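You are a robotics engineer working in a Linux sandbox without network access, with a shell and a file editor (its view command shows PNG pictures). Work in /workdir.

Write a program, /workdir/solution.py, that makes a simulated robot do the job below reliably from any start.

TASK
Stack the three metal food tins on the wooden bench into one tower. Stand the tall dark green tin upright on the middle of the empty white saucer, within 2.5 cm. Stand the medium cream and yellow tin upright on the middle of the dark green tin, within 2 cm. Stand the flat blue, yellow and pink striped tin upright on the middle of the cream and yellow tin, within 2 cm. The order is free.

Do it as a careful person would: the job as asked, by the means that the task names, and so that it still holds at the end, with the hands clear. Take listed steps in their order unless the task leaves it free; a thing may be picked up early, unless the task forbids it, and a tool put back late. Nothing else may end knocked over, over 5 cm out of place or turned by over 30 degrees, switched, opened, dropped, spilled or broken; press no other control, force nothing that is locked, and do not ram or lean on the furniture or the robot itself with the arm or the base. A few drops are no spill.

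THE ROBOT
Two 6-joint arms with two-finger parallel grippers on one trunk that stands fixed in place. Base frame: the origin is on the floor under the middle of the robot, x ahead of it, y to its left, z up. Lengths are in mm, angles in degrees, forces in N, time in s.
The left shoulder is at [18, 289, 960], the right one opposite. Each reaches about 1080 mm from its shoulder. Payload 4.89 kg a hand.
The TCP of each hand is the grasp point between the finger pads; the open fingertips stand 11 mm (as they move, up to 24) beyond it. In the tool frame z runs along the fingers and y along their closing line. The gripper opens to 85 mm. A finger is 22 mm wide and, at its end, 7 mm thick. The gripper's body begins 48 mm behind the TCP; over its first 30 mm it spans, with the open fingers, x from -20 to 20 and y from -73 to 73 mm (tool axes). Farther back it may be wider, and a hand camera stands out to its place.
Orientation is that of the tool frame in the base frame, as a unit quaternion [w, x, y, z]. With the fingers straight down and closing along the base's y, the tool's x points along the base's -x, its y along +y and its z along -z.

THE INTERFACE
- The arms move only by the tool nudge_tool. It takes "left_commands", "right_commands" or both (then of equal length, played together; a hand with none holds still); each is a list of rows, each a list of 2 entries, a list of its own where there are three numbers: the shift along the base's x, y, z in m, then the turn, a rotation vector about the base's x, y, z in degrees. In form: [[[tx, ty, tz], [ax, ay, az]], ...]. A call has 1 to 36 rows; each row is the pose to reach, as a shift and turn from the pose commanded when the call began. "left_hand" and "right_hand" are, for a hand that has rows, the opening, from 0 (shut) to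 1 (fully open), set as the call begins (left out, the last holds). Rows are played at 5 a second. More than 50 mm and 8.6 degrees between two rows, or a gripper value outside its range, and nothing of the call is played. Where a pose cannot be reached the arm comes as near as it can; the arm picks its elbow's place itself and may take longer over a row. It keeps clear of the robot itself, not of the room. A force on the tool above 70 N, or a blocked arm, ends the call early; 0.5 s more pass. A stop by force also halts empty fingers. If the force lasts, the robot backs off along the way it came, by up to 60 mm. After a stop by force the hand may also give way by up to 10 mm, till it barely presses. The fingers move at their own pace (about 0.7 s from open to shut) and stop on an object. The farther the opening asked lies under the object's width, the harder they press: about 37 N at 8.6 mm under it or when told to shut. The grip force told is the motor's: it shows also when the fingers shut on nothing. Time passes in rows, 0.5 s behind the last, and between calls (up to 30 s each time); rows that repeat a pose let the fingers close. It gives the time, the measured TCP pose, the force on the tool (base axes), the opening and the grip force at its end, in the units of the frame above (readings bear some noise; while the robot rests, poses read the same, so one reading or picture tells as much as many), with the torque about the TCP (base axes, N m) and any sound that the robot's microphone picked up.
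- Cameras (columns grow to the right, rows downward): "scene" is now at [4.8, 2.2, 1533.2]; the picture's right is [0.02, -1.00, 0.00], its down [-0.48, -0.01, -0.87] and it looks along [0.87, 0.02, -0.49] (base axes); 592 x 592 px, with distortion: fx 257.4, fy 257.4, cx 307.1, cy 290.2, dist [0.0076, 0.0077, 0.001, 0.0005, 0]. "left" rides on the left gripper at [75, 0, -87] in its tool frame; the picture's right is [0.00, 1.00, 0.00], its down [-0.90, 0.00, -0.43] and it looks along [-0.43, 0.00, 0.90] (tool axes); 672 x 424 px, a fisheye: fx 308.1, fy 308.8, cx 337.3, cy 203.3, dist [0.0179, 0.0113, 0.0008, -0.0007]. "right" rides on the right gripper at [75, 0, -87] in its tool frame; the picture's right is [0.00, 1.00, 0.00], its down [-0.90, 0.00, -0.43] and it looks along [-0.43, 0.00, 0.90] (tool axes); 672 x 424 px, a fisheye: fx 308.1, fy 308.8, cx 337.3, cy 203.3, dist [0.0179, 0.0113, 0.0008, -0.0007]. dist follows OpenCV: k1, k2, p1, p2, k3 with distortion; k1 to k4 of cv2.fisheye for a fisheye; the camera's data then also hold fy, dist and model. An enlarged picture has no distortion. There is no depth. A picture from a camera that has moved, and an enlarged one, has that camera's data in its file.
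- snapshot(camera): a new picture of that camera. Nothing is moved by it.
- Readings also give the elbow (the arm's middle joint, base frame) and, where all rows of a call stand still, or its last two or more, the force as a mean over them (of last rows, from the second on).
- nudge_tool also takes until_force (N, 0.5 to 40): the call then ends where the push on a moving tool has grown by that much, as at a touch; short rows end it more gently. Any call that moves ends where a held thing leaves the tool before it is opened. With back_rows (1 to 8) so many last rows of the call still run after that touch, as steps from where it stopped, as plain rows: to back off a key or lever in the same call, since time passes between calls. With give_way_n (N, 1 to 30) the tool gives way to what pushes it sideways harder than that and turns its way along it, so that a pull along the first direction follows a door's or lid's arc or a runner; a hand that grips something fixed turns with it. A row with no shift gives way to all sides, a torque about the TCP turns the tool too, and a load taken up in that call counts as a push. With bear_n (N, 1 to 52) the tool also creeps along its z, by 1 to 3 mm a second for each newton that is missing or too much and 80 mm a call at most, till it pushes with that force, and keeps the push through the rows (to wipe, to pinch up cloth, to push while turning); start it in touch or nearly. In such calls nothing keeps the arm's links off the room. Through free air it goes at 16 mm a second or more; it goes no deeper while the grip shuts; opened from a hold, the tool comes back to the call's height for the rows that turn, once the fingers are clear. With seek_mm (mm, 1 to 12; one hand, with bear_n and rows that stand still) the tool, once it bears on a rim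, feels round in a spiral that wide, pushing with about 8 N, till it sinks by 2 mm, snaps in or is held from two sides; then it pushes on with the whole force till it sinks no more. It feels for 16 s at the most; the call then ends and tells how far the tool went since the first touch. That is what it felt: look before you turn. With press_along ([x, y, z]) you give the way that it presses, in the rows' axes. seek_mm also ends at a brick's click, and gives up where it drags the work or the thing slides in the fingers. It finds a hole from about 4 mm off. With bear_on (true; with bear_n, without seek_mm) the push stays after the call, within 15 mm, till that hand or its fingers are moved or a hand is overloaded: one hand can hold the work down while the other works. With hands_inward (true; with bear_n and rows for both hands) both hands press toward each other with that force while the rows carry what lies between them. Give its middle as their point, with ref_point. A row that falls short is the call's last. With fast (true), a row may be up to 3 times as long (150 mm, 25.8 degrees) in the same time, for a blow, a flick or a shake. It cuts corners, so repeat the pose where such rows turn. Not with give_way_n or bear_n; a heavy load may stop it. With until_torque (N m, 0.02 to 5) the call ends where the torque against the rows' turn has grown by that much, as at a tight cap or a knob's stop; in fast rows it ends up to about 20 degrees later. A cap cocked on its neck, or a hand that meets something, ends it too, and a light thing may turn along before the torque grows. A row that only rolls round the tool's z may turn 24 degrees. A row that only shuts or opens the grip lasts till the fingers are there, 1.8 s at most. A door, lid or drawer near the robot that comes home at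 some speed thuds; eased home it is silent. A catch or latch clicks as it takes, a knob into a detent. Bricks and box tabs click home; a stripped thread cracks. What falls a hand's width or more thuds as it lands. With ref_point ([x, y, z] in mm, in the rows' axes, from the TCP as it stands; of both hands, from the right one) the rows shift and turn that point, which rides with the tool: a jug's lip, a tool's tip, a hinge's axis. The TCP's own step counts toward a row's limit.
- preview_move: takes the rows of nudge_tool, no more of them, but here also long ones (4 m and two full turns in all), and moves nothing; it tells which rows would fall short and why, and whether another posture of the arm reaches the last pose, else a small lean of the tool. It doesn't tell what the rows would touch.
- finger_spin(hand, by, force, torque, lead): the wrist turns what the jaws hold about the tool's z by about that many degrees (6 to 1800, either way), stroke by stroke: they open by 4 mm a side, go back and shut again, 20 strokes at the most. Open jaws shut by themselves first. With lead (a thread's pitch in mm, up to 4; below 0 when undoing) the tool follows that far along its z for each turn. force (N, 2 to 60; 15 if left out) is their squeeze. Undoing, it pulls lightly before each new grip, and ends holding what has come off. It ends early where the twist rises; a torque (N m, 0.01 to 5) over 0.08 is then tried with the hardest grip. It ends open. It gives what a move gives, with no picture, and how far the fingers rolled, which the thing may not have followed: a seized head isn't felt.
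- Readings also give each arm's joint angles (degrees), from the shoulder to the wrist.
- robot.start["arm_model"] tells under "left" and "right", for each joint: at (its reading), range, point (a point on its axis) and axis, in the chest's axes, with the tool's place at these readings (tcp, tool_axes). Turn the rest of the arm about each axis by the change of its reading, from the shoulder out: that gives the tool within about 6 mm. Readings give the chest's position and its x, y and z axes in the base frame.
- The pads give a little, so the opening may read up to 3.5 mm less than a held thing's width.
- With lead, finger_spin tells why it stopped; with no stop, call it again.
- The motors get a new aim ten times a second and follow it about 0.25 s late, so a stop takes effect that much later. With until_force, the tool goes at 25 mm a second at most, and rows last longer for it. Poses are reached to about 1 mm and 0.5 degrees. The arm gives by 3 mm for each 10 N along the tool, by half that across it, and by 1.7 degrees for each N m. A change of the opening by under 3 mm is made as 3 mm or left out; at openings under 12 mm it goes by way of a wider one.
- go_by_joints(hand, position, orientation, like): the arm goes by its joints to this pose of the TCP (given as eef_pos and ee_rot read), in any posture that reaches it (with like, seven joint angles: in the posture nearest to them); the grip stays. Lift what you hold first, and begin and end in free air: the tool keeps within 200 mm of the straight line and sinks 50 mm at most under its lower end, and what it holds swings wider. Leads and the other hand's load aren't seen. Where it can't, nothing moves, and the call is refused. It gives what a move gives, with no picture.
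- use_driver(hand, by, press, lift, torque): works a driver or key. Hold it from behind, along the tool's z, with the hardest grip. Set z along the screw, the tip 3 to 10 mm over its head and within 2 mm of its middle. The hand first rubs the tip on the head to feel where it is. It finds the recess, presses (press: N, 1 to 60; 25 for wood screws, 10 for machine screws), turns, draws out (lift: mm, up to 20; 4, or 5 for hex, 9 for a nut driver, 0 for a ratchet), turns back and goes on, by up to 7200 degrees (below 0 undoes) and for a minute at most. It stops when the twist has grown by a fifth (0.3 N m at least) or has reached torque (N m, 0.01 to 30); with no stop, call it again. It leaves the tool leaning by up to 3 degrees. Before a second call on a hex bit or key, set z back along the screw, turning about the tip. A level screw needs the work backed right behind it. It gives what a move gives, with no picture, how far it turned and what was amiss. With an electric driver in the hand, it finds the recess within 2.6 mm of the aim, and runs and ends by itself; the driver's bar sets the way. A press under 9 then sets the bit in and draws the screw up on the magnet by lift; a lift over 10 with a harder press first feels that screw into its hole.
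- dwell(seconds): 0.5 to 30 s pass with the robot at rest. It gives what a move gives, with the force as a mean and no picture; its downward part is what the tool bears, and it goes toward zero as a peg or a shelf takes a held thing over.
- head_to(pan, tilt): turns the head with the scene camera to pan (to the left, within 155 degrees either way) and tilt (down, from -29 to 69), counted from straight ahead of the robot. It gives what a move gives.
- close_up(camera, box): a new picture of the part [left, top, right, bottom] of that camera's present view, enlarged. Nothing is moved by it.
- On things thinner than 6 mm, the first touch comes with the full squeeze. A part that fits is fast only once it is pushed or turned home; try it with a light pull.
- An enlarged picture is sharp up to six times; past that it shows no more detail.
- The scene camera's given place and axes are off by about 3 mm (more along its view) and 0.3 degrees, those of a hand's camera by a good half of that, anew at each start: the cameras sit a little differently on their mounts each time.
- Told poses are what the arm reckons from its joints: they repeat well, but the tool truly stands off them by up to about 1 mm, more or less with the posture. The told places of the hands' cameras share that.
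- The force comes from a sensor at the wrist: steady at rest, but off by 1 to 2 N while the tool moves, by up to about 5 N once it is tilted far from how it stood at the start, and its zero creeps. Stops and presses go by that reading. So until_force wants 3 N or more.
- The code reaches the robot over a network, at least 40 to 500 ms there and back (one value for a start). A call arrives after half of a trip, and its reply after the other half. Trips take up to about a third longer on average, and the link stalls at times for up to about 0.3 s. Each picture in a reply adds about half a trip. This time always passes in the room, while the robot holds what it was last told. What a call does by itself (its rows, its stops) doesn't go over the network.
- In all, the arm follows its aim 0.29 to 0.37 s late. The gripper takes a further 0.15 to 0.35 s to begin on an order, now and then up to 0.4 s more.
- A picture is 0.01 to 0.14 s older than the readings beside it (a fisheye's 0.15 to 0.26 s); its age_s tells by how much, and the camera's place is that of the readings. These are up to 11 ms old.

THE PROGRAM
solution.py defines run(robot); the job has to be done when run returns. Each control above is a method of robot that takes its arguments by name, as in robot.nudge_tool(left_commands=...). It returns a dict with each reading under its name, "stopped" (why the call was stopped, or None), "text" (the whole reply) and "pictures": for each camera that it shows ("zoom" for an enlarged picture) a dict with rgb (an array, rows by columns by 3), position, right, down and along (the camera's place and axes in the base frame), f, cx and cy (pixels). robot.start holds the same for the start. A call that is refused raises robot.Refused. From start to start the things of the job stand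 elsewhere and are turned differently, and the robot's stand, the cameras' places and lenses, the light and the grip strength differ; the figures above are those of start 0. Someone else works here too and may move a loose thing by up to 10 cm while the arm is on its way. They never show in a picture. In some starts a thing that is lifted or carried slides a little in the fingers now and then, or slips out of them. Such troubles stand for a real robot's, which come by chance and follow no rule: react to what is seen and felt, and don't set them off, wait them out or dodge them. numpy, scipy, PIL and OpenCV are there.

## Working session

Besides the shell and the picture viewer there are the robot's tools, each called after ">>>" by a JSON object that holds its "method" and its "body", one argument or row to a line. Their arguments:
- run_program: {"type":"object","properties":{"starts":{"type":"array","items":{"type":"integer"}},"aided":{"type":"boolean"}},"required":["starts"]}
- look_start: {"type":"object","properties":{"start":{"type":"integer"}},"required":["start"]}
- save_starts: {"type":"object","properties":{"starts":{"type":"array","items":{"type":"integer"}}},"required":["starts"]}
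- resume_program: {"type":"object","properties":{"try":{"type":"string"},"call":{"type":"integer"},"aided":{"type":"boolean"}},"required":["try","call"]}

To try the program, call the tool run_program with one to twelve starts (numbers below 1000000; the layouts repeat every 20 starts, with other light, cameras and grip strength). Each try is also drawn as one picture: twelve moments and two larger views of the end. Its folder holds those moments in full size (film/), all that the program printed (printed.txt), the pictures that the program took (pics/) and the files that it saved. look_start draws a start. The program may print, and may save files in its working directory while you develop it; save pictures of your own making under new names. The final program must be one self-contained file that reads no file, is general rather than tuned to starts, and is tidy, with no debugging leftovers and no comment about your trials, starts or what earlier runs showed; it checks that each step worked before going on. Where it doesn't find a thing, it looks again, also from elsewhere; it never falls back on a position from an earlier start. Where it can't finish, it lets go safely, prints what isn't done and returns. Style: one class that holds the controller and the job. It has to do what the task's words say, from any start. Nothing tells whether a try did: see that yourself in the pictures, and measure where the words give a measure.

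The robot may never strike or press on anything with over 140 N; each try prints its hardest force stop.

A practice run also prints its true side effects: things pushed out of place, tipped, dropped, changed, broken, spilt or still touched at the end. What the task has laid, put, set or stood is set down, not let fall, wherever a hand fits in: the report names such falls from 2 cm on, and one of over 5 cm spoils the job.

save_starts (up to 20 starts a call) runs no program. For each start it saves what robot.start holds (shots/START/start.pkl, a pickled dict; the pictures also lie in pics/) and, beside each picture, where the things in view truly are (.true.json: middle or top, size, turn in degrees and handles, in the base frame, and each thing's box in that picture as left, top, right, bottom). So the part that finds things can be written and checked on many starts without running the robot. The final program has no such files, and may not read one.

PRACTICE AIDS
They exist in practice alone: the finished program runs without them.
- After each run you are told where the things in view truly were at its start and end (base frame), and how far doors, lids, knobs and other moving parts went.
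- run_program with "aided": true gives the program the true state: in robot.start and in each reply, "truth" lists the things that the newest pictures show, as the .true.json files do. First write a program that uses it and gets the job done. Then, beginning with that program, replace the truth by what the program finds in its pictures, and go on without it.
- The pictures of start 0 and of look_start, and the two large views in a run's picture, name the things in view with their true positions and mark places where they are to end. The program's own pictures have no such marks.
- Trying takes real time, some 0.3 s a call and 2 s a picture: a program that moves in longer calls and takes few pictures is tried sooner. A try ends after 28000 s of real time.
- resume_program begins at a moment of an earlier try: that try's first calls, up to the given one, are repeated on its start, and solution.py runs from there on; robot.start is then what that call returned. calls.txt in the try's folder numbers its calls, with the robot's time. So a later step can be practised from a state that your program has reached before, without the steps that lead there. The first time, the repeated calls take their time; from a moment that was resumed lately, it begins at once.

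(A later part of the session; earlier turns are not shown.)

```bash
cd /workdir; ls runs/002_start0 runs/002_start0/pics | head -40; cat runs/002_start0/calls.txt | cut -c1-150 | head -8; python - <<'E'
import re
t=open('/workdir/runs/002_start0/printed.txt').read()
for l in t.split('\n'):
    if l.startswith('--- move') or l.startswith('--- dwell'):
        h='left' if ('move left' in l) else 'right'
        d=eval(l[l.index('{'):l.rindex('}')+1])
        print(l[4:l.index('{')].replace('np.float64',''),d['t'],d['stopped'],d[h+'_eef_pos'],d[h+'_force'],d[h+'_width'],d[h+'_gripper_force'],[ (k,v) for k,v in d.items() if not any(s in k for s in ('eef_pos','ee_rot','_force','_torque','_width','joint','elbow','chest','head','stopped')) and k!='t'],l[l.rindex('}')+1:])
    elif re.match(r'(left|right)_|chest|head pan|t:',l): pass
    else: print(l[:600])
E
```

```text
runs/002_start0:
calls.txt
film
film.png
pics
printed.txt
solution.py

runs/002_start0/pics:
000_left.json
000_left.png
000_right.json
000_right.png
000_scene.json
000_scene.png
005_scene.json
005_scene.png
006_zoom.json
006_zoom.png
007_zoom.json
007_zoom.png
008_zoom.json
008_zoom.png
014_zoom.json
014_zoom.png
024_zoom.json
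024_zoom.png
035_zoom.json
035_zoom.png
046_zoom.json
046_zoom.png
059_zoom.json
059_zoom.png
069_zoom.json
069_zoom.png
078_zoom.json
078_zoom.png
1 1.2 s head_to
2 3.9 s nudge_tool
3 6.0 s nudge_tool
4 6.1 s snapshot
5 6.3 s close_up
6 6.4 s close_up
7 6.5 s close_up
8 6.7 s preview_move
<class 'list'> [{'name': 'tin of red peppers', 'centre': [675.0, -260.0, 920.0], 'size': [74.0, 74.0, 80.0], 'yaw': -161.0, 'tilt': 0, 'foot_top_z': [880.0, 960.0]}, {'name': 'saucer', 'centre': [739.0, 19.0, 888.0], 'size': [120.0, 114.0, 16.0], 'yaw': 106.0, 'tilt': 0, 'foot_top_z': [880.0, 896.0]}, {'name': 'tin of sweetcorn', 'centre': [722.0, -115.0, 910.0], 'size': [66.0, 66.0, 60.0], 'yaw': -104.0, 'tilt'
--- head {'stopped': None, 't': 1.2, 'left_eef_pos': [547.5, 121.3, 1145.3], 'left_ee_rot': [0.001, 0.0, 1.0, 0.0], 'left_force': [0.1, -0.1, -0.1], 'left_torque': [0.02, 0.01, 0.0], 'left_width': 85.2, 'left_gripper_force': 0.0, 'left_joint angles': [17.9, 8.6, 0.0, 80.4, 89.0, 90.0, 17.9], 'left_elbow': [117.8, 394.0, 1379.9], 'right_eef_pos': [572.0, -276.7, 1189.5], 'right_ee_rot': [0.001, -0.002, 1.0, 0.001], 'right_force': [-0.6, -0.3, -0.1], 'right_torque': [0.03, -0.08, -0.01], 'right_width': 85.2, 'right_gripper_force': 0.0, 'right_joint angles': [1.0, 3.4, 0.0, 79.7, 83.2, 89.9, 0.9]
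move left [450, 450, 1200]  3.9 None [449.7, 450.2, 1200.1] [-0.6, -1.1, 0.0] 85.2 0.1 []  []
left joints allow a turn about the tool's z of: [150.0, -200.0]
move right [450, -450, 1200]  6.0 None [450.3, -449.7, 1199.5] [0.7, 0.4, 0.0] 85.2 0.1 []  []
--- snap {'stopped': None, 'taken': ''} ['scene']
taken
--- cu {'stopped': None, '3.95 times; it has an f, cx and cy of its own': ''} ['zoom']
3.95 times; it has an f, cx and cy of its own
{'position': array([-2.4000e+00,  1.0000e-01,  1.5134e+03]), 'right': array([ 7.e-04, -1.e+00,  0.e+00]), 'down': array([-6.690e-01, -5.000e-04, -7.433e-01]), 'along': array([ 7.433e-01,  5.000e-04, -6.690e-01]), 'f': 1017.2, 'cx': 619.3, 'cy': 277.2, 'age_s': 0.022, 'rgb': (592, 592, 3)}
--- cu {'stopped': None, '3.95 times; it has an f, cx and cy of its own': ''} ['zoom']
--- cu {'stopped': None, '1.49 times; it has an f, cx and cy of its own': ''} ['zoom']
{'position': array([  -2.4,    0. , 1513.4]), 'right': array([ 8.e-04, -1.e+00,  0.e+00]), 'down': array([-6.690e-01, -5.000e-04, -7.433e-01]), 'along': array([ 7.433e-01,  6.000e-04, -6.690e-01]), 'f': 383.8, 'cx': 306.6, 'cy': 303.7, 'age_s': 0.049, 'rgb': (592, 592, 3)}
{'stopped': None, 'text': 'right hand would fall short: row 1, 2 (row 1: joint 3 at its end (1 is at the shoulder); short by 111.0 mm and 0.0 degrees; no clear posture reaches the last pose from here)', 'right hand would fall short': 'row 1, 2 (row 1: joint 3 at its end (1 is at the shoulder); short by 111.0 mm and 0.0 degrees; no clear posture reaches the last pose from here)', 'truth': [{'name': 'tin of red peppers', 'centre': [675.0, -260.0, 920.0], 'size': [74.0, 74.0, 80.0], 'yaw': -161.0, 'tilt': 0, 'foot_top_z': [880.0, 960.0]}, {'name': 'saucer', 'centre': [739.0, 19.0, 888.0], 'size':
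move right [(675.0), (-260.0), 1120]  9.2 None [675.3, -259.6, 1119.4] [0.1, -0.4, 0.2] 85.2 0.1 []  []
move right [(675.0), (-260.0), 1030]  10.7 None [675.3, -259.7, 1029.4] [-0.1, 0.0, 0.3] 85.2 0.0 []  []
move right [(675.0), (-260.0), 985]  11.9 None [675.6, -259.8, 984.9] [-0.4, -0.4, 0.3] 85.2 0.1 []  []
--- cu {'stopped': None, '2.82 times; it has an f, cx and cy of its own': ''} ['zoom']
move right [(675.0), (-260.0), 940]  14.8 None [675.6, -259.7, 940.0] [0.2, 0.1, 0.6] 85.2 0.0 []  []
move right [(675.0), (-260.0), 940]  17.1 None [675.5, -259.8, 940.2] [-0.6, 0.5, 0.8] 74.0 35.9 [('left_mean force', [0.82, -0.34, -0.18]), ('right_mean force', [-0.14, -0.11, 0.82])]  []
move right [(675.0), (-260.0), 970]  18.8 None [675.2, -259.6, 969.7] [0.4, -0.1, -3.9] 74.0 36.6 [('left_mean force', [0.66, -0.01, 0.06]), ('right_mean force', [0.08, -0.09, -3.75])]  []
move right [(675.0), (-260.0), 1050]  20.4 None [675.2, -259.8, 1049.6] [0.1, -0.5, -4.0] 74.0 36.4 [('left_mean force', [0.91, 0.21, 0.18]), ('right_mean force', [-0.32, -0.42, -3.41])]  []
move right [(789.0), (19.0), 1050]  23.3 None [789.5, 19.9, 1049.9] [0.0, -0.6, -3.6] 74.0 36.7 [('left_mean force', [0.15, -0.4, -0.27]), ('right_mean force', [-0.1, -0.14, -3.07])]  []
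move right [(739.0), (19.0), 1050]  25.0 None [739.4, 19.0, 1050.0] [0.7, -0.4, -3.6] 74.0 36.0 [('left_mean force', [-0.24, -0.05, 0.05]), ('right_mean force', [0.28, -0.1, -3.86])]  []
move right [(739.0), (19.0), 963]  26.9 None [739.0, 19.0, 962.6] [-0.5, -0.4, -3.2] 74.0 36.5 [('left_mean force', [-0.29, -0.15, -0.01]), ('right_mean force', [0.07, -0.09, -3.76])]  []
--- cu {'stopped': None, '3.95 times; it has an f, cx and cy of its own': ''} ['zoom']
move right [(739.0), (19.0), 933]  29.2 stopped in row 8 (right hand): the force on the tool changed by as much as was asked; the commanded pose now lies on the row's line, as far along as the tool got [739.5, 19.0, 948.3] [-0.2, -0.5, -1.9] 74.0 36.2 []  []
right joints allow a turn about the tool's z of: [150.0, -190.0]
stopped in row 8 (right hand): the force on the tool changed by as much as was asked; the commanded pose now lies on the row's line, as far along as the tool got
dwell  30.2 None [739.5, 19.0, 948.3] [0.2, -0.7, -2.6] 74.0 36.6 [('left_mean force', [-0.2, -0.17, -0.02]), ('right_mean force', [0.11, -0.6, -2.44])]  []
move right [739.5  19.  948.3]  32.3 None [739.5, 19.0, 948.2] [0.3, -0.5, 0.4] 85.2 0.0 [('left_mean force', [-0.21, -0.17, -0.05]), ('right_mean force', [0.0, -0.47, -0.12])]  []
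move right [(739.0), (19.0), 1003]  33.6 None [738.7, 19.0, 1002.5] [-0.2, -0.1, -0.6] 85.2 0.1 []  []
move right [(739.0), (19.0), 1063]  34.9 None [738.5, 19.2, 1062.2] [-0.1, 0.0, -0.3] 85.2 0.0 []  []
move right [(722.0), (-115.0), 1120]  36.6 None [721.8, -114.3, 1119.7] [-0.4, 0.3, -0.4] 85.2 0.1 []  []
move right [(722.0), (-115.0), 1010]  38.1 None [722.1, -114.4, 1009.7] [0.0, -0.1, -0.1] 85.2 0.0 []  []
move right [(722.0), (-115.0), 965]  39.4 None [722.1, -114.4, 964.4] [-0.7, -0.2, -0.1] 85.2 0.1 []  []
--- cu {'stopped': None, '2.82 times; it has an f, cx and cy of its own': ''} ['zoom']
move right [(722.0), (-115.0), 920]  42.2 None [721.8, -114.3, 919.7] [0.1, 0.0, 0.5] 85.2 0.0 []  []
move right [(722.0), (-115.0), 920]  44.5 None [721.8, -114.5, 919.9] [0.2, 0.4, 0.7] 65.6 36.5 [('left_mean force', [-0.17, -0.44, 0.21]), ('right_mean force', [0.1, 0.0, 0.63])]  []
move right [(722.0), (-115.0), 950]  46.2 None [721.9, -114.7, 949.8] [-0.1, -0.5, -2.9] 65.6 36.9 [('left_mean force', [-0.17, -0.44, 0.21]), ('right_mean force', [-0.26, -0.65, -2.44])]  []
move right [(722.0), (-115.0), 1033]  48.1 None [721.8, -114.7, 1032.5] [0.1, -0.5, -2.2] 65.6 36.9 [('left_mean force', [-0.2, -0.31, 0.22]), ('right_mean force', [0.01, -0.3, -2.01])]  []
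move right [(789.0), (19.0), 1033]  50.2 None [788.8, 19.2, 1033.1] [-0.1, -0.3, -1.9] 65.6 35.9 [('left_mean force', [-1.06, 0.47, -0.51]), ('right_mean force', [-0.18, 0.01, -1.93])]  []
move right [(739.0), (19.0), 1033]  51.9 None [739.2, 19.7, 1032.2] [-0.1, -0.1, -1.6] 65.6 36.5 [('left_mean force', [-0.74, -0.11, -0.34]), ('right_mean force', [0.14, -0.24, -2.37])]  []
move right [(739.0), (19.0), 1023]  53.4 None [738.2, 19.7, 1022.8] [-0.2, -0.5, -1.8] 65.6 36.2 [('left_mean force', [-0.9, -0.26, -0.43]), ('right_mean force', [-0.07, -0.33, -1.88])]  []
--- cu {'stopped': None, '3.95 times; it has an f, cx and cy of its own': ''} ['zoom']
move right [(739.0), (19.0), 993]  55.5 stopped in row 7 (right hand): the force on the tool changed by as much as was asked; the commanded pose now lies on the row's line, as far along as the tool got [738.9, 19.3, 1007.7] [-0.2, 0.0, -1.2] 65.6 36.7 []  []
right joints allow a turn about the tool's z of: [150.0, -190.0]
stopped in row 7 (right hand): the force on the tool changed by as much as was asked; the commanded pose now lies on the row's line, as far along as the tool got
dwell  56.6 None [739.0, 19.3, 1007.9] [-0.3, -0.1, -2.1] 65.6 36.1 [('left_mean force', [-0.89, -0.32, -0.47]), ('right_mean force', [-0.04, 0.07, -1.84])]  []
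move right [ 738.9   19.3 1007.7]  58.7 None [739.0, 19.3, 1007.9] [-0.1, -0.5, 0.5] 85.2 0.0 [('left_mean force', [-0.86, -0.32, -0.48]), ('right_mean force', [-0.06, -0.22, -0.03])]  []
move right [(739.0), (19.0), 1063]  60.0 None [738.9, 19.3, 1063.0] [-0.4, -0.3, -0.6] 85.2 0.0 []  []
move right [(739.0), (19.0), 1123]  61.3 None [739.1, 19.5, 1123.5] [0.0, 0.1, -0.4] 85.2 0.0 []  []
move right [450, -450, 1200]  65.0 None [449.2, -449.8, 1199.9] [0.6, -0.2, -0.4] 85.2 0.1 []  []
move left [(735.0), (285.0), 1120]  67.7 None [735.2, 285.4, 1119.7] [-0.1, -0.5, -0.4] 85.2 0.0 []  []
move left [(735.0), (285.0), 986]  69.4 None [735.0, 285.5, 985.5] [-0.7, -0.1, -0.6] 85.2 0.2 []  []
move left [(735.0), (285.0), 941]  70.7 None [735.1, 285.4, 941.0] [0.1, -0.5, 0.7] 85.2 0.0 []  []
--- cu {'stopped': None, '2.82 times; it has an f, cx and cy of its own': ''} ['zoom']
move left [(735.0), (285.0), 902]  73.3 None [734.5, 285.6, 902.4] [-0.7, -0.8, 0.0] 85.2 0.1 []  []
move left [(735.0), (285.0), 902]  75.4 None [734.5, 285.5, 902.7] [-1.2, 0.3, 2.8] 67.2 36.4 [('left_mean force', [-0.9, -0.65, 1.69]), ('right_mean force', [-0.07, -0.44, 0.28])]  []
move left [(735.0), (285.0), 932]  77.1 None [734.7, 285.3, 932.1] [0.1, -0.2, -2.3] 67.2 36.6 [('left_mean force', [-0.23, -0.29, -2.04]), ('right_mean force', [0.26, -0.44, 0.23])]  []
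move left [(735.0), (285.0), 1075]  79.2 None [734.6, 285.2, 1074.9] [-0.7, 0.3, -1.9] 67.2 36.7 [('left_mean force', [-0.84, 0.17, -1.7]), ('right_mean force', [0.17, -0.34, 0.32])]  []
move left [(789.0), (19.0), 1075]  81.8 None [789.0, 18.7, 1075.2] [-0.4, -0.1, -1.1] 67.2 36.4 [('left_mean force', [-0.48, -0.41, -0.91]), ('right_mean force', [0.05, 0.2, 0.1])]  []
move left [(739.0), (19.0), 1075]  83.5 None [738.8, 19.4, 1074.7] [-0.5, -0.1, -1.7] 67.2 36.4 [('left_mean force', [-0.33, -0.23, -1.91]), ('right_mean force', [0.21, 0.04, 0.18])]  []
move left [(739.0), (19.0), 1065]  85.0 None [739.2, 19.4, 1065.2] [-0.7, -0.5, -2.2] 67.2 36.7 [('left_mean force', [-0.47, -0.53, -2.16]), ('right_mean force', [0.22, -0.04, 0.21])]  []
--- cu {'stopped': None, '3.95 times; it has an f, cx and cy of its own': ''} ['zoom']
move left [(739.0), (19.0), 1035]  87.3 stopped in row 8 (left hand): the force on the tool changed by as much as was asked; the commanded pose now lies on the row's line, as far along as the tool got [739.3, 19.2, 1050.5] [-0.5, -0.3, 0.0] 67.2 36.8 []  []
left joints allow a turn about the tool's z of: [190.0, -150.0]
stopped in row 8 (left hand): the force on the tool changed by as much as was asked; the commanded pose now lies on the row's line, as far along as the tool got
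dwell  88.4 None [449.7, -449.8, 1200.0] [0.3, 0.0, 0.1] 85.2 0.1 [('left_mean force', [-0.48, -0.36, -0.42]), ('right_mean force', [0.17, -0.04, 0.18])]  []
move left [ 739.3   19.2 1050.5]  90.5 None [739.3, 19.2, 1050.6] [-0.5, -0.5, -0.4] 85.2 0.2 [('left_mean force', [-0.59, -0.32, -0.44]), ('right_mean force', [0.17, -0.04, 0.21])]  []
move left [(739.0), (19.0), 1099]  91.8 None [738.5, 19.1, 1098.9] [0.4, 0.4, -0.2] 85.2 0.0 []  []
move left [(739.0), (19.0), 1159]  93.1 None [738.5, 19.1, 1158.8] [-0.7, -0.6, -1.2] 85.2 0.0 []  []
move left [450, 450, 1200]  96.8 None [449.1, 450.3, 1199.6] [-0.3, -0.8, -0.6] 85.2 0.0 []  []
--- cu {'stopped': None, '3.95 times; it has an f, cx and cy of its own': ''} ['zoom']
```

View /workdir/runs/002_start0/film.png

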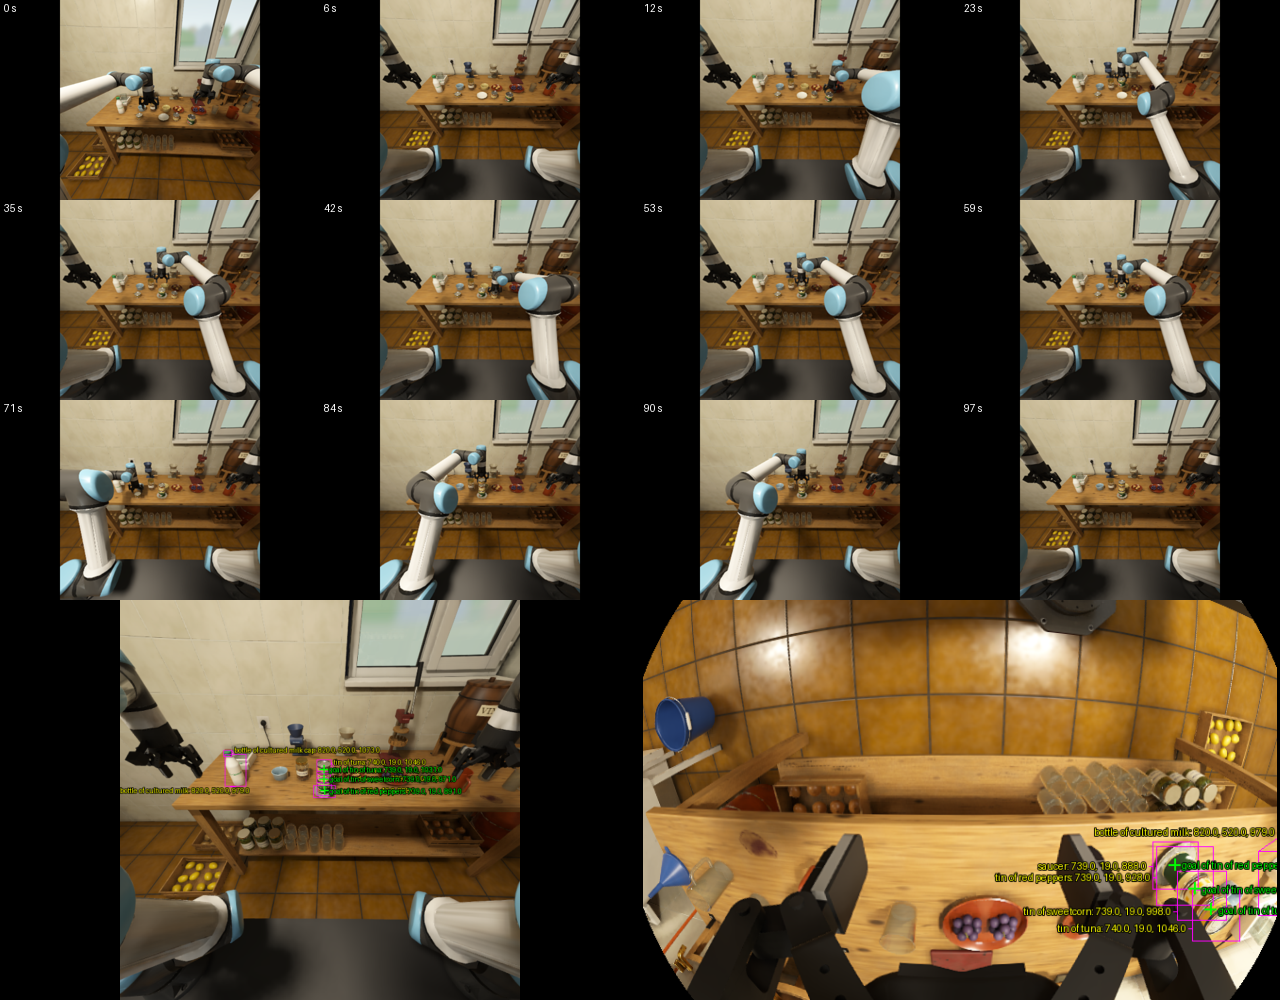

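```bash
cd /workdir; python - <<'E'
from PIL import Image
import glob
fs=sorted(glob.glob('runs/002_start0/pics/*zoom.png'))
im=Image.new('RGB',(592*4,592*3))
for i,f in enumerate(fs):
    a=Image.open(f); print(f,a.size); im.paste(a,(592*(i%4),592*(i//4)))
im.resize((1776,1332)).save('pics/z.jpg',quality=92)
E
cat runs/002_start0/pics/014_zoom.json
```

```text
runs/002_start0/pics/006_zoom.png (592, 592)
runs/002_start0/pics/007_zoom.png (592, 592)
runs/002_start0/pics/008_zoom.png (592, 592)
runs/002_start0/pics/014_zoom.png (672, 672)
runs/002_start0/pics/024_zoom.png (592, 592)
runs/002_start0/pics/035_zoom.png (672, 672)
runs/002_start0/pics/046_zoom.png (592, 592)
runs/002_start0/pics/059_zoom.png (672, 672)
runs/002_start0/pics/069_zoom.png (592, 592)
runs/002_start0/pics/078_zoom.png (592, 592)
{"position": [599.9, -260.9, 1071.6], "right": [-0.0019, 1.0, 0.0002], "down": [0.9015, 0.0017, 0.4328], "along": [0.4329, 0.0011, -0.9015], "f": 868.9, "cx": 343.8, "cy": 164.1, "age_s": 0.212}
```

View /workdir/pics/z.jpg

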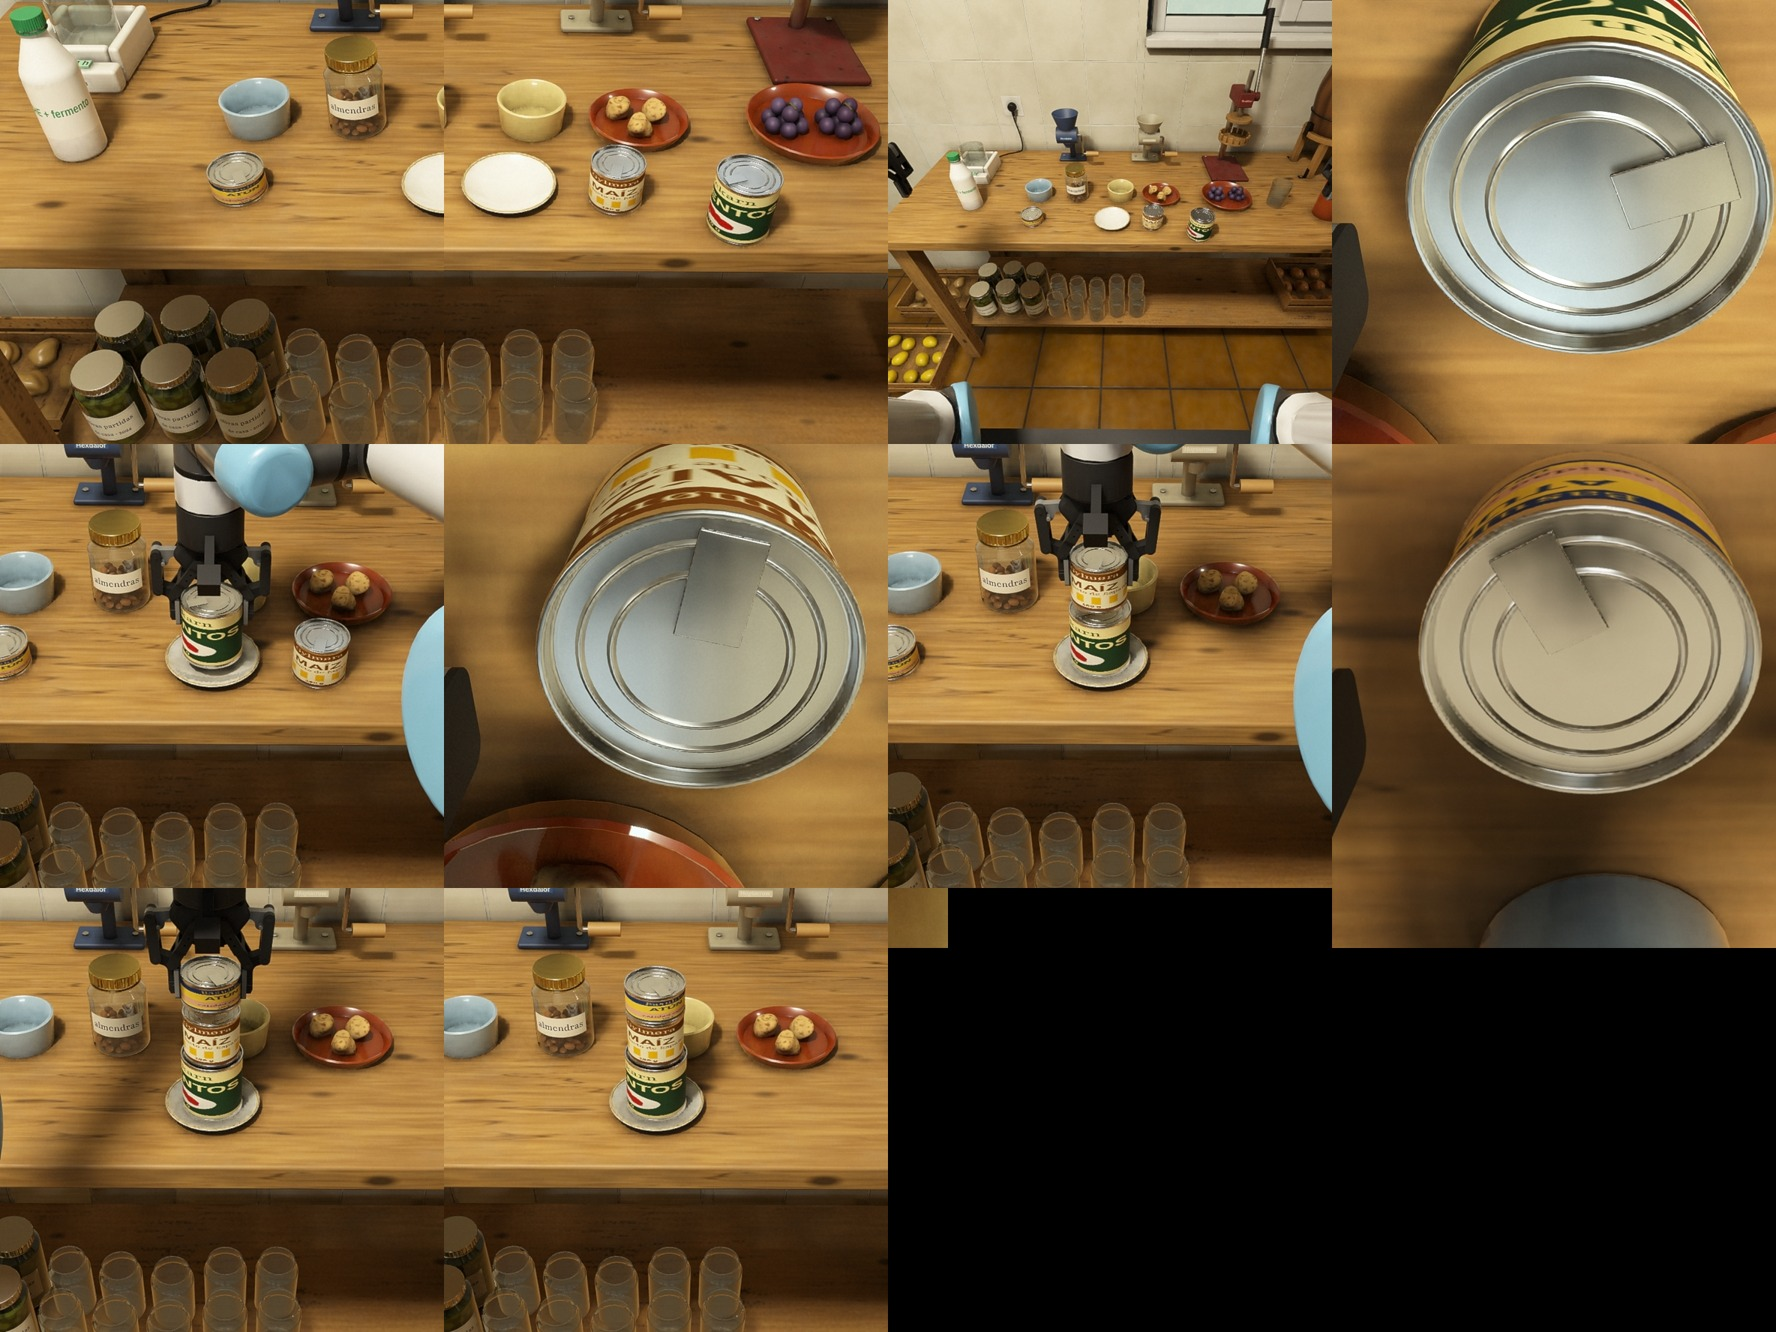

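```bash
cd /workdir; df -h . | tail -1; cat > solution.py <<'E'
import numpy as np, json
from scipy.spatial.transform import Rotation as R, Slerp
NAMES={'tin of red peppers':'green','tin of sweetcorn':'cream','tin of tuna':'flat','saucer':'saucer'}
H={'green':80,'cream':60,'flat':36}
DEP={'green':22,'cream':22,'flat':13}
def orient(yaw,lean):
    return R.from_euler('z',yaw,degrees=True)*R.from_euler('y',180-lean,degrees=True)
def slack(h,p,rot):
    s=1 if h=='left' else -1
    z=rot.apply([0,0,1]); w=np.array(p)-242*z-[60,420*s,960]
    rho=np.sqrt(w[0]**2+w[1]**2-133**2); a=np.arctan2(w[1],w[0])+s*np.arcsin(133/np.hypot(w[0],w[1]))*0
    u=np.array([np.cos(a),np.sin(a),0]); l=np.arctan2(z@u,-z[2])
    return 817-np.hypot(rho-100*np.cos(l),w[2]-100*np.sin(l))
class J:
    def __init__(s,robot):
        s.robot=robot; s.r=robot.start; s.T={}; s.meta=[]; s.upd(robot.start,'start')
    def upd(s,r,tag):
        for t in r['truth']:
            if t['name'] in NAMES:
                k=NAMES[t['name']]; o=s.T.get(k)
                if o and k!=getattr(s,'held',None) and (np.linalg.norm(np.subtract(o['centre'],t['centre']))>3): print('MOVED',k,o['centre'],'->',t['centre'],t['tilt'],'at',tag,s.r['t'])
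                s.T[k]=t
        if 't' in r: s.r=r
        if r.get('pictures') and tag!='start':
            s.meta.append(dict(tag=tag,truth=r['truth'],state={k:v for k,v in s.r.items() if k.endswith(('pos','rot','width')) or k=='t'}))
            json.dump(s.meta,open('meta.json','w'))
        return r
    def pose(s,h):
        q=s.r[h+'_ee_rot']; return np.array(s.r[h+'_eef_pos']),R.from_quat([*q[1:],q[0]])
    def move(s,h,p,rot=None,step=35,hold=1,tag='',**kw):
        p0,r0=s.pose(h); d=np.array(p,float)-p0; rv=np.zeros(3) if rot is None else (rot*r0.inv()).as_rotvec(degrees=True)
        n=max(1,int(np.ceil(np.linalg.norm(d)/step)),int(np.ceil(np.linalg.norm(rv)/7)))
        rows=[[list(d*(i+1)/n/1000),list(rv*(i+1)/n)] for i in range(n)]
        rows+=[rows[-1]]*hold
        r=s.upd(s.robot.nudge_tool(**{h+'_commands':rows[:36]},**kw),tag)
        extra=[(k,v) for k,v in r.items() if not any(x in k for x in ('eef_pos','ee_rot','_force','_torque','_width','joint','elbow','chest','head','stopped','truth','text','mean','pictures')) and k!='t']
        held=getattr(s,'held',None); rel=''
        if held: rel=(np.round(np.array(s.T[held]['centre'])-r[h+'_eef_pos']).tolist(),s.T[held]['tilt'])
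        print(f"{r['t']:6.1f} {tag:14s} {h} err {np.linalg.norm(np.array(p)-r[h+'_eef_pos']):.1f} at {r[h+'_eef_pos']} w {r[h+'_width']} g {r[h+'_gripper_force']} f {r.get(h+'_mean force',r[h+'_force'])} {rel} {r['stopped'] or ''} {extra or ''}")
        return r
    def zoom(s,p,half,tag):
        c=s.scene; d=np.array(p)-c['position']; z=d@c['along']; u=c['cx']+c['f']*(d@c['right'])/z; v=c['cy']+c['f']*(d@c['down'])/z; k=c['f']*half/z
        s.upd(s.robot.close_up(camera='scene',box=[int(max(0,u-k)),int(max(0,v-k)),int(min(592,u+k)),int(min(592,v+k))]),tag)
    def snap(s,h,tag): return s.upd(s.robot.snapshot(camera=h),tag)
    def park(s,h):
        p,_=s.pose(h); s.move(h,[400,450 if h=='left' else -450,1200],orient(0,0),tag='park')
    def xy(s,k): return np.array(s.T[k]['centre'][:2])
    def go(s):
        s.upd(s.robot.head_to(pan=0,tilt=42),'head'); s.park('left'); s.park('right')
        s.scene=s.snap('scene','scene')['pictures']['scene']
        for y in(430,0,-430): s.zoom([700,y,920],290,'survey')
        z=888; under='saucer'
        for k in H:
          for att in range(3):
            if s.T[k]['tilt']>10 or s.T[k]['centre'][2]<880: print('FALLEN',s.T[k]); s.zoom(s.T[k]['centre'],200,'fallen'); return
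            c=s.xy(k); g=s.xy(under); zz=max(z+30,990)+H[k]-DEP[k]
            opts=[]
            for h in('left','right'):
                for lean in(0,15,30):
                    a=lambda q:np.degrees(np.arctan2(q[1]-(420 if h=='left' else -420),q[0]-60))*(lean>0)*.7
                    sl=min(slack(h,[*c,zz],orient(a(c),lean)),slack(h,[*g,zz+30],orient(a(g),lean)))
                    opts.append((sl<12,lean,-sl,h,a(c),a(g)))
            _,lean,sl,h,y0,y1=min(opts); print('plan',k,h,lean,-sl,y0,y1)
            o='left' if h=='right' else 'right'
            if abs(s.r[o+'_eef_pos'][0]-400)>20: s.park(o)
            r0=orient(y0,lean); r1=orient(y1,lean); top=880+H[k]
            s.move(h,[*c,max(1100,s.r[h+'_eef_pos'][2]-100)],r0,tag='over')
            s.move(h,[*c,top+90],r0,tag='hover'); s.snap(h,'hover '+k); c=s.xy(k)
            s.move(h,[*c,top+90],r0,tag='hover2')
            s.move(h,[*c,top+30],r0,tag='low'); s.snap(h,'low '+k)
            if np.linalg.norm(s.xy(k)-c)>3: s.move(h,[*c,1100],r0,tag='abort'); continue
            s.move(h,[*c,top-DEP[k]],r0,step=10,until_force=8,tag='down')
            s.move(h,[*c,top-DEP[k]],r0,hold=4,tag='grip',**{h+'_hand':0}); s.held=k
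            s.snap(h,'gripped '+k)
            s.move(h,[*c,zz],r0,step=20,hold=2,tag='lift'); s.snap(h,'lifted '+k)
            if s.r[h+'_width']>55:
                s.zoom([*g,z+30],190,'aim '+k); g=s.xy(under)
                s.move(h,[*g,zz],r1,step=25,hold=2,tag='carry'); s.snap(h,'carried '+k); s.zoom([*g,z+30],190,'carried '+k); g=s.xy(under)
            if s.r[h+'_width']>55:
                s.move(h,[*g,zz],r1,step=25,hold=2,tag='carry2')
                s.move(h,[*g,z+H[k]-DEP[k]+25],r1,step=20,hold=2,tag='lower'); s.snap(h,'lowered '+k); s.zoom([*g,z+30],190,'lowered '+k)
            if s.r[h+'_width']<55:
                s.held=None; s.move(h,s.pose(h)[0]+[0,0,60],tag='lost',**{h+'_hand':1}); s.snap(h,'lost '+k); s.park(h); s.snap('scene','lost')
                for y in(430,0,-430): s.zoom([700,y,920],290,'survey')
                print('LOST',s.T); continue
            s.move(h,[*g,z+H[k]-DEP[k]-10],r1,step=4,until_force=6,tag='set')
            s.move(h,s.pose(h)[0],hold=3,tag='open',**{h+'_hand':1}); s.held=None
            s.move(h,[*g,z+H[k]+40],r1,step=20,tag='up'); s.snap(h,'placed '+k); s.zoom([*g,z+30],190,'placed '+k)
            break
          z+=H[k]; under=k
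        s.park(h)
        s.zoom([*g,970],190,'end')
def run(robot): J(robot).go()
E
```

```text
/dev/vda        252G  1.4G   80G   2% /
```

>>> {"method": "run_program", "body": {
  "starts": [1,2,3,4,5,6,7,8,9,10],
  "aided": true
}}

```text
start 1: the program ran to its end; ended at 110 s after 82 calls; force stops 0; side effects: none; picture: runs/003_start1/film.png
truly, at the start (base frame, mm): tin of red peppers middle [620.0, -249.0, 920.0], turned 83.0 degrees; saucer middle [630.0, 20.0, 888.0], turned -180.0 degrees; tin of sweetcorn middle [626.0, -148.0, 910.0], turned -157.0 degrees; tin of tuna middle [667.0, 370.0, 898.0], turned -108.0 degrees; lid of the almonds jar middle [760.0, 100.0, 994.0], turned -90.0 degrees; dry crust middle [731.0, -210.0, 898.0], turned -180.0 degrees; jar of almonds middle [760.0, 100.0, 939.0], turned -90.0 degrees; almond dish middle [760.0, 240.0, 903.0], turned -180.0 degrees; dry crust middle [770.0, -233.0, 897.0], turned -179.0 degrees; bunch of grapes middle [750.0, -412.0, 907.0], turned 180.0 degrees; crust dish middle [760.0, -210.0, 889.0], turned 180.0 degrees; bottle of cultured milk cap middle [770.0, 470.0, 1073.0], turned -90.0 degrees; dry crust middle [776.0, -184.0, 898.0], turned -180.0 degrees; grape dish middle [750.0, -450.0, 891.0], turned 180.0 degrees; bunch of grapes middle [750.0, -487.0, 907.0], turned 180.0 degrees; crumb dish middle [760.0, -60.0, 903.0], turned -180.0 degrees
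truly, at the end (base frame, mm): tin of red peppers middle [630.0, 20.0, 925.0], turned 83.0 degrees; saucer middle [630.0, 20.0, 888.0], turned -180.0 degrees; tin of sweetcorn middle [630.0, 20.0, 995.0], turned -156.0 degrees; tin of tuna middle [630.0, 20.0, 1043.0], turned -108.0 degrees; bottle of cultured milk cap middle [770.0, 470.0, 1073.0], turned -90.0 degrees; bottle of cultured milk middle [770.0, 470.0, 979.0], turned -90.0 degrees
truly, parts that move: almond mill crank turns from 0 (shut) to 360 (open) degrees: 0 at the start, 0 to 0 on the way, 0 at the end; bread grater crank turns from 0 (shut) to 360 (open) degrees: 0 at the start, 0 to 0 on the way, 0 at the end; yoghurt maker start button slides from 0 (shut) to 3 (open) mm: -0 at the start, -0 to -0 on the way, -0 at the end
630.6, 19.2, 1035.8] w 65.7 g 33.1 f [0.03, 0.0, -1.83] ([-1.0, -0.0, -8.0], 1)  
  60.7 lower          right err 0.9 at [629.5, 20.7, 1031.0] w 65.7 g 33.2 f [0.09, -0.25, -1.79] ([-0.0, -1.0, -8.0], 0)  
  64.1 set            right err 7.4 at [629.9, 20.1, 1003.4] w 65.7 g 33.4 f [-0.1, 0.0, -1.5] ([0.0, -0.0, -8.0], 0) stopped in row 10 (right hand): the force on the tool changed by as much as was asked; the commanded pose now lies on the row's line, as far along as the tool got 
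  66.1 open           right err 0.2 at [630.0, 20.0, 1003.5] w 84.9 g 0.0 f [-0.03, -0.03, -0.01] ([0.0, 0.0, -8.0], 0)  
  68.0 up             right err 0.5 at [629.6, 20.2, 1067.7] w 84.9 g 0.1 f [0.1, 0.0, 0.1]   
plan flat left 0 113.47009248460654 -0.0 -0.0
  72.8 park           right err 0.7 at [399.8, -450.2, 1199.4] w 84.9 g 0.1 f [0.6, 0.2, -0.2]   
  75.7 over           left err 0.5 at [666.7, 369.8, 1099.8] w 85.2 g 0.1 f [-0.3, 0.3, 0.1]   
  77.3 hover          left err 0.5 at [666.7, 369.7, 1005.8] w 85.2 g 0.0 f [0.0, 0.0, 0.2]   
  78.8 hover2         left err 1.0 at [667.9, 369.7, 1006.2] w 85.2 g 0.0 f [-0.2, 0.1, 0.1]   
  80.2 low            left err 0.7 at [667.1, 370.7, 945.9] w 85.2 g 0.1 f [-0.1, 0.5, 0.4]   
  83.3 down           left err 0.4 at [667.0, 370.3, 903.3] w 85.2 g 0.2 f [-0.3, -0.1, 0.5]   
  85.5 grip           left err 0.6 at [667.1, 370.0, 903.6] w 68.1 g 33.3 f [-0.58, 0.11, 3.24]   
  88.8 lift           left err 1.3 at [666.2, 369.9, 1080.0] w 68.1 g 33.2 f [-0.39, 0.02, -1.47] ([-0.0, 0.0, -6.0], 0)  
  93.7 carry          left err 0.6 at [630.3, 19.5, 1080.9] w 68.1 g 33.1 f [0.1, 0.05, -1.26] ([1.0, 0.0, -6.0], 0)  
  95.8 carry2         left err 0.8 at [630.2, 20.7, 1081.3] w 68.1 g 33.0 f [-0.07, 0.19, -1.19] ([1.0, 0.0, -5.0], 0)  
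  97.2 lower          left err 1.0 at [630.4, 19.1, 1075.9] w 68.1 g 33.1 f [-0.1, 0.08, -0.96] ([1.0, -0.0, -6.0], 0)  
 100.5 set            left err 7.8 at [629.5, 20.2, 1048.8] w 68.1 g 32.8 f [0.4, -0.6, 1.3] ([0.0, -0.0, -6.0], 0) stopped in row 10 (left hand): the force on the tool changed by as much as was asked; the commanded pose now lies on the row's line, as far along as the tool got 
 103.1 open           left err 0.0 at [629.5, 20.2, 1048.8] w 84.9 g 0.0 f [0.16, -0.29, 0.49] ([0.0, -0.0, -6.0], 0)  
 104.8 up             left err 0.6 at [630.2, 20.2, 1103.5] w 84.9 g 0.0 f [0.0, 0.0, -0.1]   
 109.4 park           left err 0.7 at [399.4, 449.6, 1200.1] w 84.9 g 0.2 f [0.4, -0.3, 0.3]

start 2: the program ran to its end; ended at 94 s after 82 calls; force stops 0; side effects: none; picture: runs/003_start2/film.png
truly, at the start (base frame, mm): tin of red peppers middle [623.0, -297.0, 920.0], turned -158.0 degrees; saucer middle [634.0, -27.0, 888.0], turned 90.0 degrees; tin of sweetcorn middle [613.0, -153.0, 910.0], turned 47.0 degrees; tin of tuna middle [609.0, 249.0, 898.0], turned 3.0 degrees; lid of the almonds jar middle [800.0, 65.0, 994.0], turned -90.0 degrees; jar of almonds middle [800.0, 65.0, 939.0], turned -90.0 degrees; dry crust middle [771.0, -245.0, 898.0], turned -180.0 degrees; almond dish middle [800.0, 205.0, 903.0], turned 180.0 degrees
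truly, at the end (base frame, mm): tin of red peppers middle [634.0, -27.0, 928.0], turned -158.0 degrees; saucer middle [634.0, -27.0, 888.0], turned 90.0 degrees; tin of sweetcorn middle [633.0, -26.0, 998.0], turned 47.0 degrees; tin of tuna middle [633.0, -26.0, 1046.0], turned 3.0 degrees; bottle of cultured milk cap middle [770.0, 470.0, 1073.0], turned -90.0 degrees; bottle of cultured milk middle [770.0, 470.0, 979.0], turned -90.0 degrees
truly, parts that move: bread grater crank turns from 0 (shut) to 360 (open) degrees: 0 at the start, 0 to 0 on the way, 0 at the end; almond mill crank turns from 0 (shut) to 360 (open) degrees: 0 at the start, 0 to 0 on the way, 0 at the end; yoghurt maker start button slides from 0 (shut) to 3 (open) mm: -0 at the start, -0 to -0 on the way, -0 at the end
035.7] w 65.5 g 41.6 f [-0.48, -0.24, -2.28] ([-0.0, 0.0, -9.0], 0)  
  52.6 lower          right err 0.6 at [634.6, -27.2, 1030.9] w 65.5 g 41.4 f [-0.12, -0.34, -1.64] ([-1.0, 0.0, -8.0], 0)  
  55.2 set            right err 10.0 at [633.7, -26.3, 1006.0] w 65.5 g 41.9 f [-0.5, -0.3, -1.2] ([-1.0, 0.0, -8.0], 0) stopped in row 9 (right hand): the force on the tool changed by as much as was asked; the commanded pose now lies on the row's line, as far along as the tool got 
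  57.3 open           right err 0.1 at [633.8, -26.3, 1006.0] w 85.3 g 0.1 f [-0.07, -0.34, 0.0] ([-1.0, 0.0, -8.0], 0)  
  59.0 up             right err 0.5 at [634.1, -26.8, 1068.4] w 85.3 g 0.0 f [-0.2, -0.4, 0.2]   
plan flat left 0 88.1388215836879 -0.0 -0.0
  63.0 park           right err 1.1 at [399.6, -449.8, 1199.0] w 85.3 g 0.0 f [-0.1, 0.0, -0.4]   
  65.7 over           left err 0.7 at [608.8, 248.6, 1099.4] w 85.3 g 0.0 f [0.1, 0.1, 0.2]   
  67.2 hover          left err 1.2 at [608.4, 249.6, 1006.9] w 85.3 g 0.0 f [0.4, -0.1, 0.4]   
  68.3 hover2         left err 0.6 at [609.5, 248.8, 1005.8] w 85.3 g 0.1 f [0.4, 0.3, 0.4]   
  69.6 low            left err 0.2 at [608.9, 248.8, 945.9] w 85.3 g 0.0 f [-0.3, 0.2, 0.8]   
  72.2 down           left err 0.6 at [609.3, 249.4, 902.6] w 85.3 g 0.1 f [0.0, 0.1, 0.9]   
  74.5 grip           left err 0.9 at [609.3, 249.3, 903.8] w 68.1 g 42.4 f [-0.07, 0.08, 0.45]   
  77.5 lift           left err 0.6 at [608.5, 248.7, 1080.8] w 68.1 g 42.4 f [-0.31, 0.1, -1.35] ([-0.0, -1.0, -6.0], 0)  
  81.1 carry          left err 0.3 at [633.1, -26.2, 1080.8] w 68.1 g 42.8 f [-0.24, -0.4, -1.19] ([-0.0, 0.0, -6.0], 0)  
  82.6 carry2         left err 0.6 at [633.1, -26.1, 1080.4] w 68.1 g 42.8 f [-0.26, 0.18, -1.15] ([-0.0, 0.0, -5.0], 0)  
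  83.9 lower          left err 1.2 at [633.0, -25.2, 1076.9] w 68.1 g 42.7 f [-0.12, -0.03, -0.96] ([0.0, 0.0, -6.0], 1)  
  86.4 set            left err 10.6 at [633.1, -25.9, 1051.6] w 68.1 g 42.2 f [0.2, 0.2, 1.3] ([-0.0, -0.0, -6.0], 0) stopped in row 9 (left hand): the force on the tool changed by as much as was asked; the commanded pose now lies on the row's line, as far along as the tool got 
  88.5 open           left err 0.0 at [633.1, -25.9, 1051.6] w 85.3 g 0.1 f [0.16, 0.28, 0.77] ([-0.0, -0.0, -6.0], 0)  
  90.0 up             left err 0.5 at [632.8, -26.1, 1103.6] w 85.3 g 0.1 f [0.0, 0.0, -0.3]   
  94.2 park           left err 0.5 at [399.8, 449.8, 1200.4] w 85.3 g 0.0 f [0.0, 0.1, 0.2]

start 3: the program ran to its end; ended at 128 s after 100 calls; force stops 0; side effects: piquillo tipped; maize on the floor; tuna on the floor; saucer was pushed out of place; tuna was dropped, not set down; picture: runs/003_start3/film.png
truly, at the start (base frame, mm): tin of red peppers middle [632.0, -261.0, 920.0], turned -48.0 degrees; saucer middle [670.0, 160.0, 888.0], turned 180.0 degrees; tin of sweetcorn middle [654.0, 41.0, 910.0], turned 52.0 degrees; tin of tuna middle [631.0, 377.0, 898.0], turned -92.0 degrees; lid of the almonds jar middle [800.0, 240.0, 994.0], turned -90.0 degrees; jar of almonds middle [800.0, 240.0, 939.0], turned -90.0 degrees; bunch of grapes middle [790.0, -273.0, 907.0], turned 180.0 degrees; dry crust middle [771.0, -70.0, 898.0], turned -180.0 degrees; grape dish middle [790.0, -310.0, 891.0], turned 180.0 degrees; bunch of grapes middle [790.0, -348.0, 907.0], turned 180.0 degrees; bottle of cultured milk cap middle [770.0, 520.0, 1073.0], turned -90.0 degrees; crumb dish middle [800.0, 80.0, 903.0], turned 180.0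 degrees; dry crust middle [810.0, -94.0, 897.0], turned -179.0 degrees; almond dish middle [800.0, 380.0, 903.0], turned 180.0 degrees; crust dish middle [800.0, -70.0, 889.0], turned 180.0 degrees; dry crust middle [816.0, -44.0, 898.0], turned -180.0 degrees
truly, at the end (base frame, mm): tin of red peppers middle [680.0, 242.0, 920.0], turned 2.0 degrees; saucer middle [671.0, 169.0, 903.0], turned -179.0 degrees; tin of sweetcorn middle [115.0, 251.0, 30.0], turned -162.0 degrees; tin of tuna middle [142.0, 325.0, 18.0], turned 156.0 degrees; bottle of cultured milk cap middle [770.0, 520.0, 1073.0], turned -90.0 degrees; bottle of cultured milk middle [770.0, 520.0, 979.0], turned -90.0 degrees
truly, parts that move: bread grater crank turns from 0 (shut) to 360 (open) degrees: 0 at the start, 0 to 0 on the way, 0 at the end; grape press ram slides from 0 (shut) to 62 (open) mm: -0 at the start, -0 to -0 on the way, -0 at the end; almond mill crank turns from 0 (shut) to 360 (open) degrees: 0 at the start, 0 to 0 on the way, 0 at the end; yoghurt maker start button slides from 0 (shut) to 3 (open) mm: -0 at the start, -0 to -0 on the way, -0 at the end
.0, -0.4, -1.6] ([0.0, -2.0, -28.0], 2) stopped in row 7 (left hand): the force on the tool changed by as much as was asked; the commanded pose now lies on the row's line, as far along as the tool got 
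  92.3 open           left err 1.1 at [677.8, 241.3, 1016.1] w 84.8 g 0.0 f [0.23, -0.21, -0.94] ([-516.0, -35.0, -947.0], 41)  [('heard', 'thud')]
MOVED cream [162.0, 206.0, 69.0] -> [152.0, 258.0, 30.0] 0 at up 92.3
  94.0 up             left err 0.2 at [678.1, 242.1, 1067.9] w 84.8 g 0.1 f [0.0, 0.0, -0.7]   
solution.py:11: RuntimeWarning: invalid value encountered in sqrt
  rho=np.sqrt(w[0]**2+w[1]**2-133**2); a=np.arctan2(w[1],w[0])+s*np.arcsin(133/np.hypot(w[0],w[1]))*0
solution.py:11: RuntimeWarning: invalid value encountered in arcsin
  rho=np.sqrt(w[0]**2+w[1]**2-133**2); a=np.arctan2(w[1],w[0])+s*np.arcsin(133/np.hypot(w[0],w[1]))*0
plan flat left 0 233.40886065020038 -0.0 -0.0
  96.3 over           left err 0.3 at [630.9, 377.1, 1099.7] w 84.8 g 0.1 f [0.4, 0.1, -0.3]   
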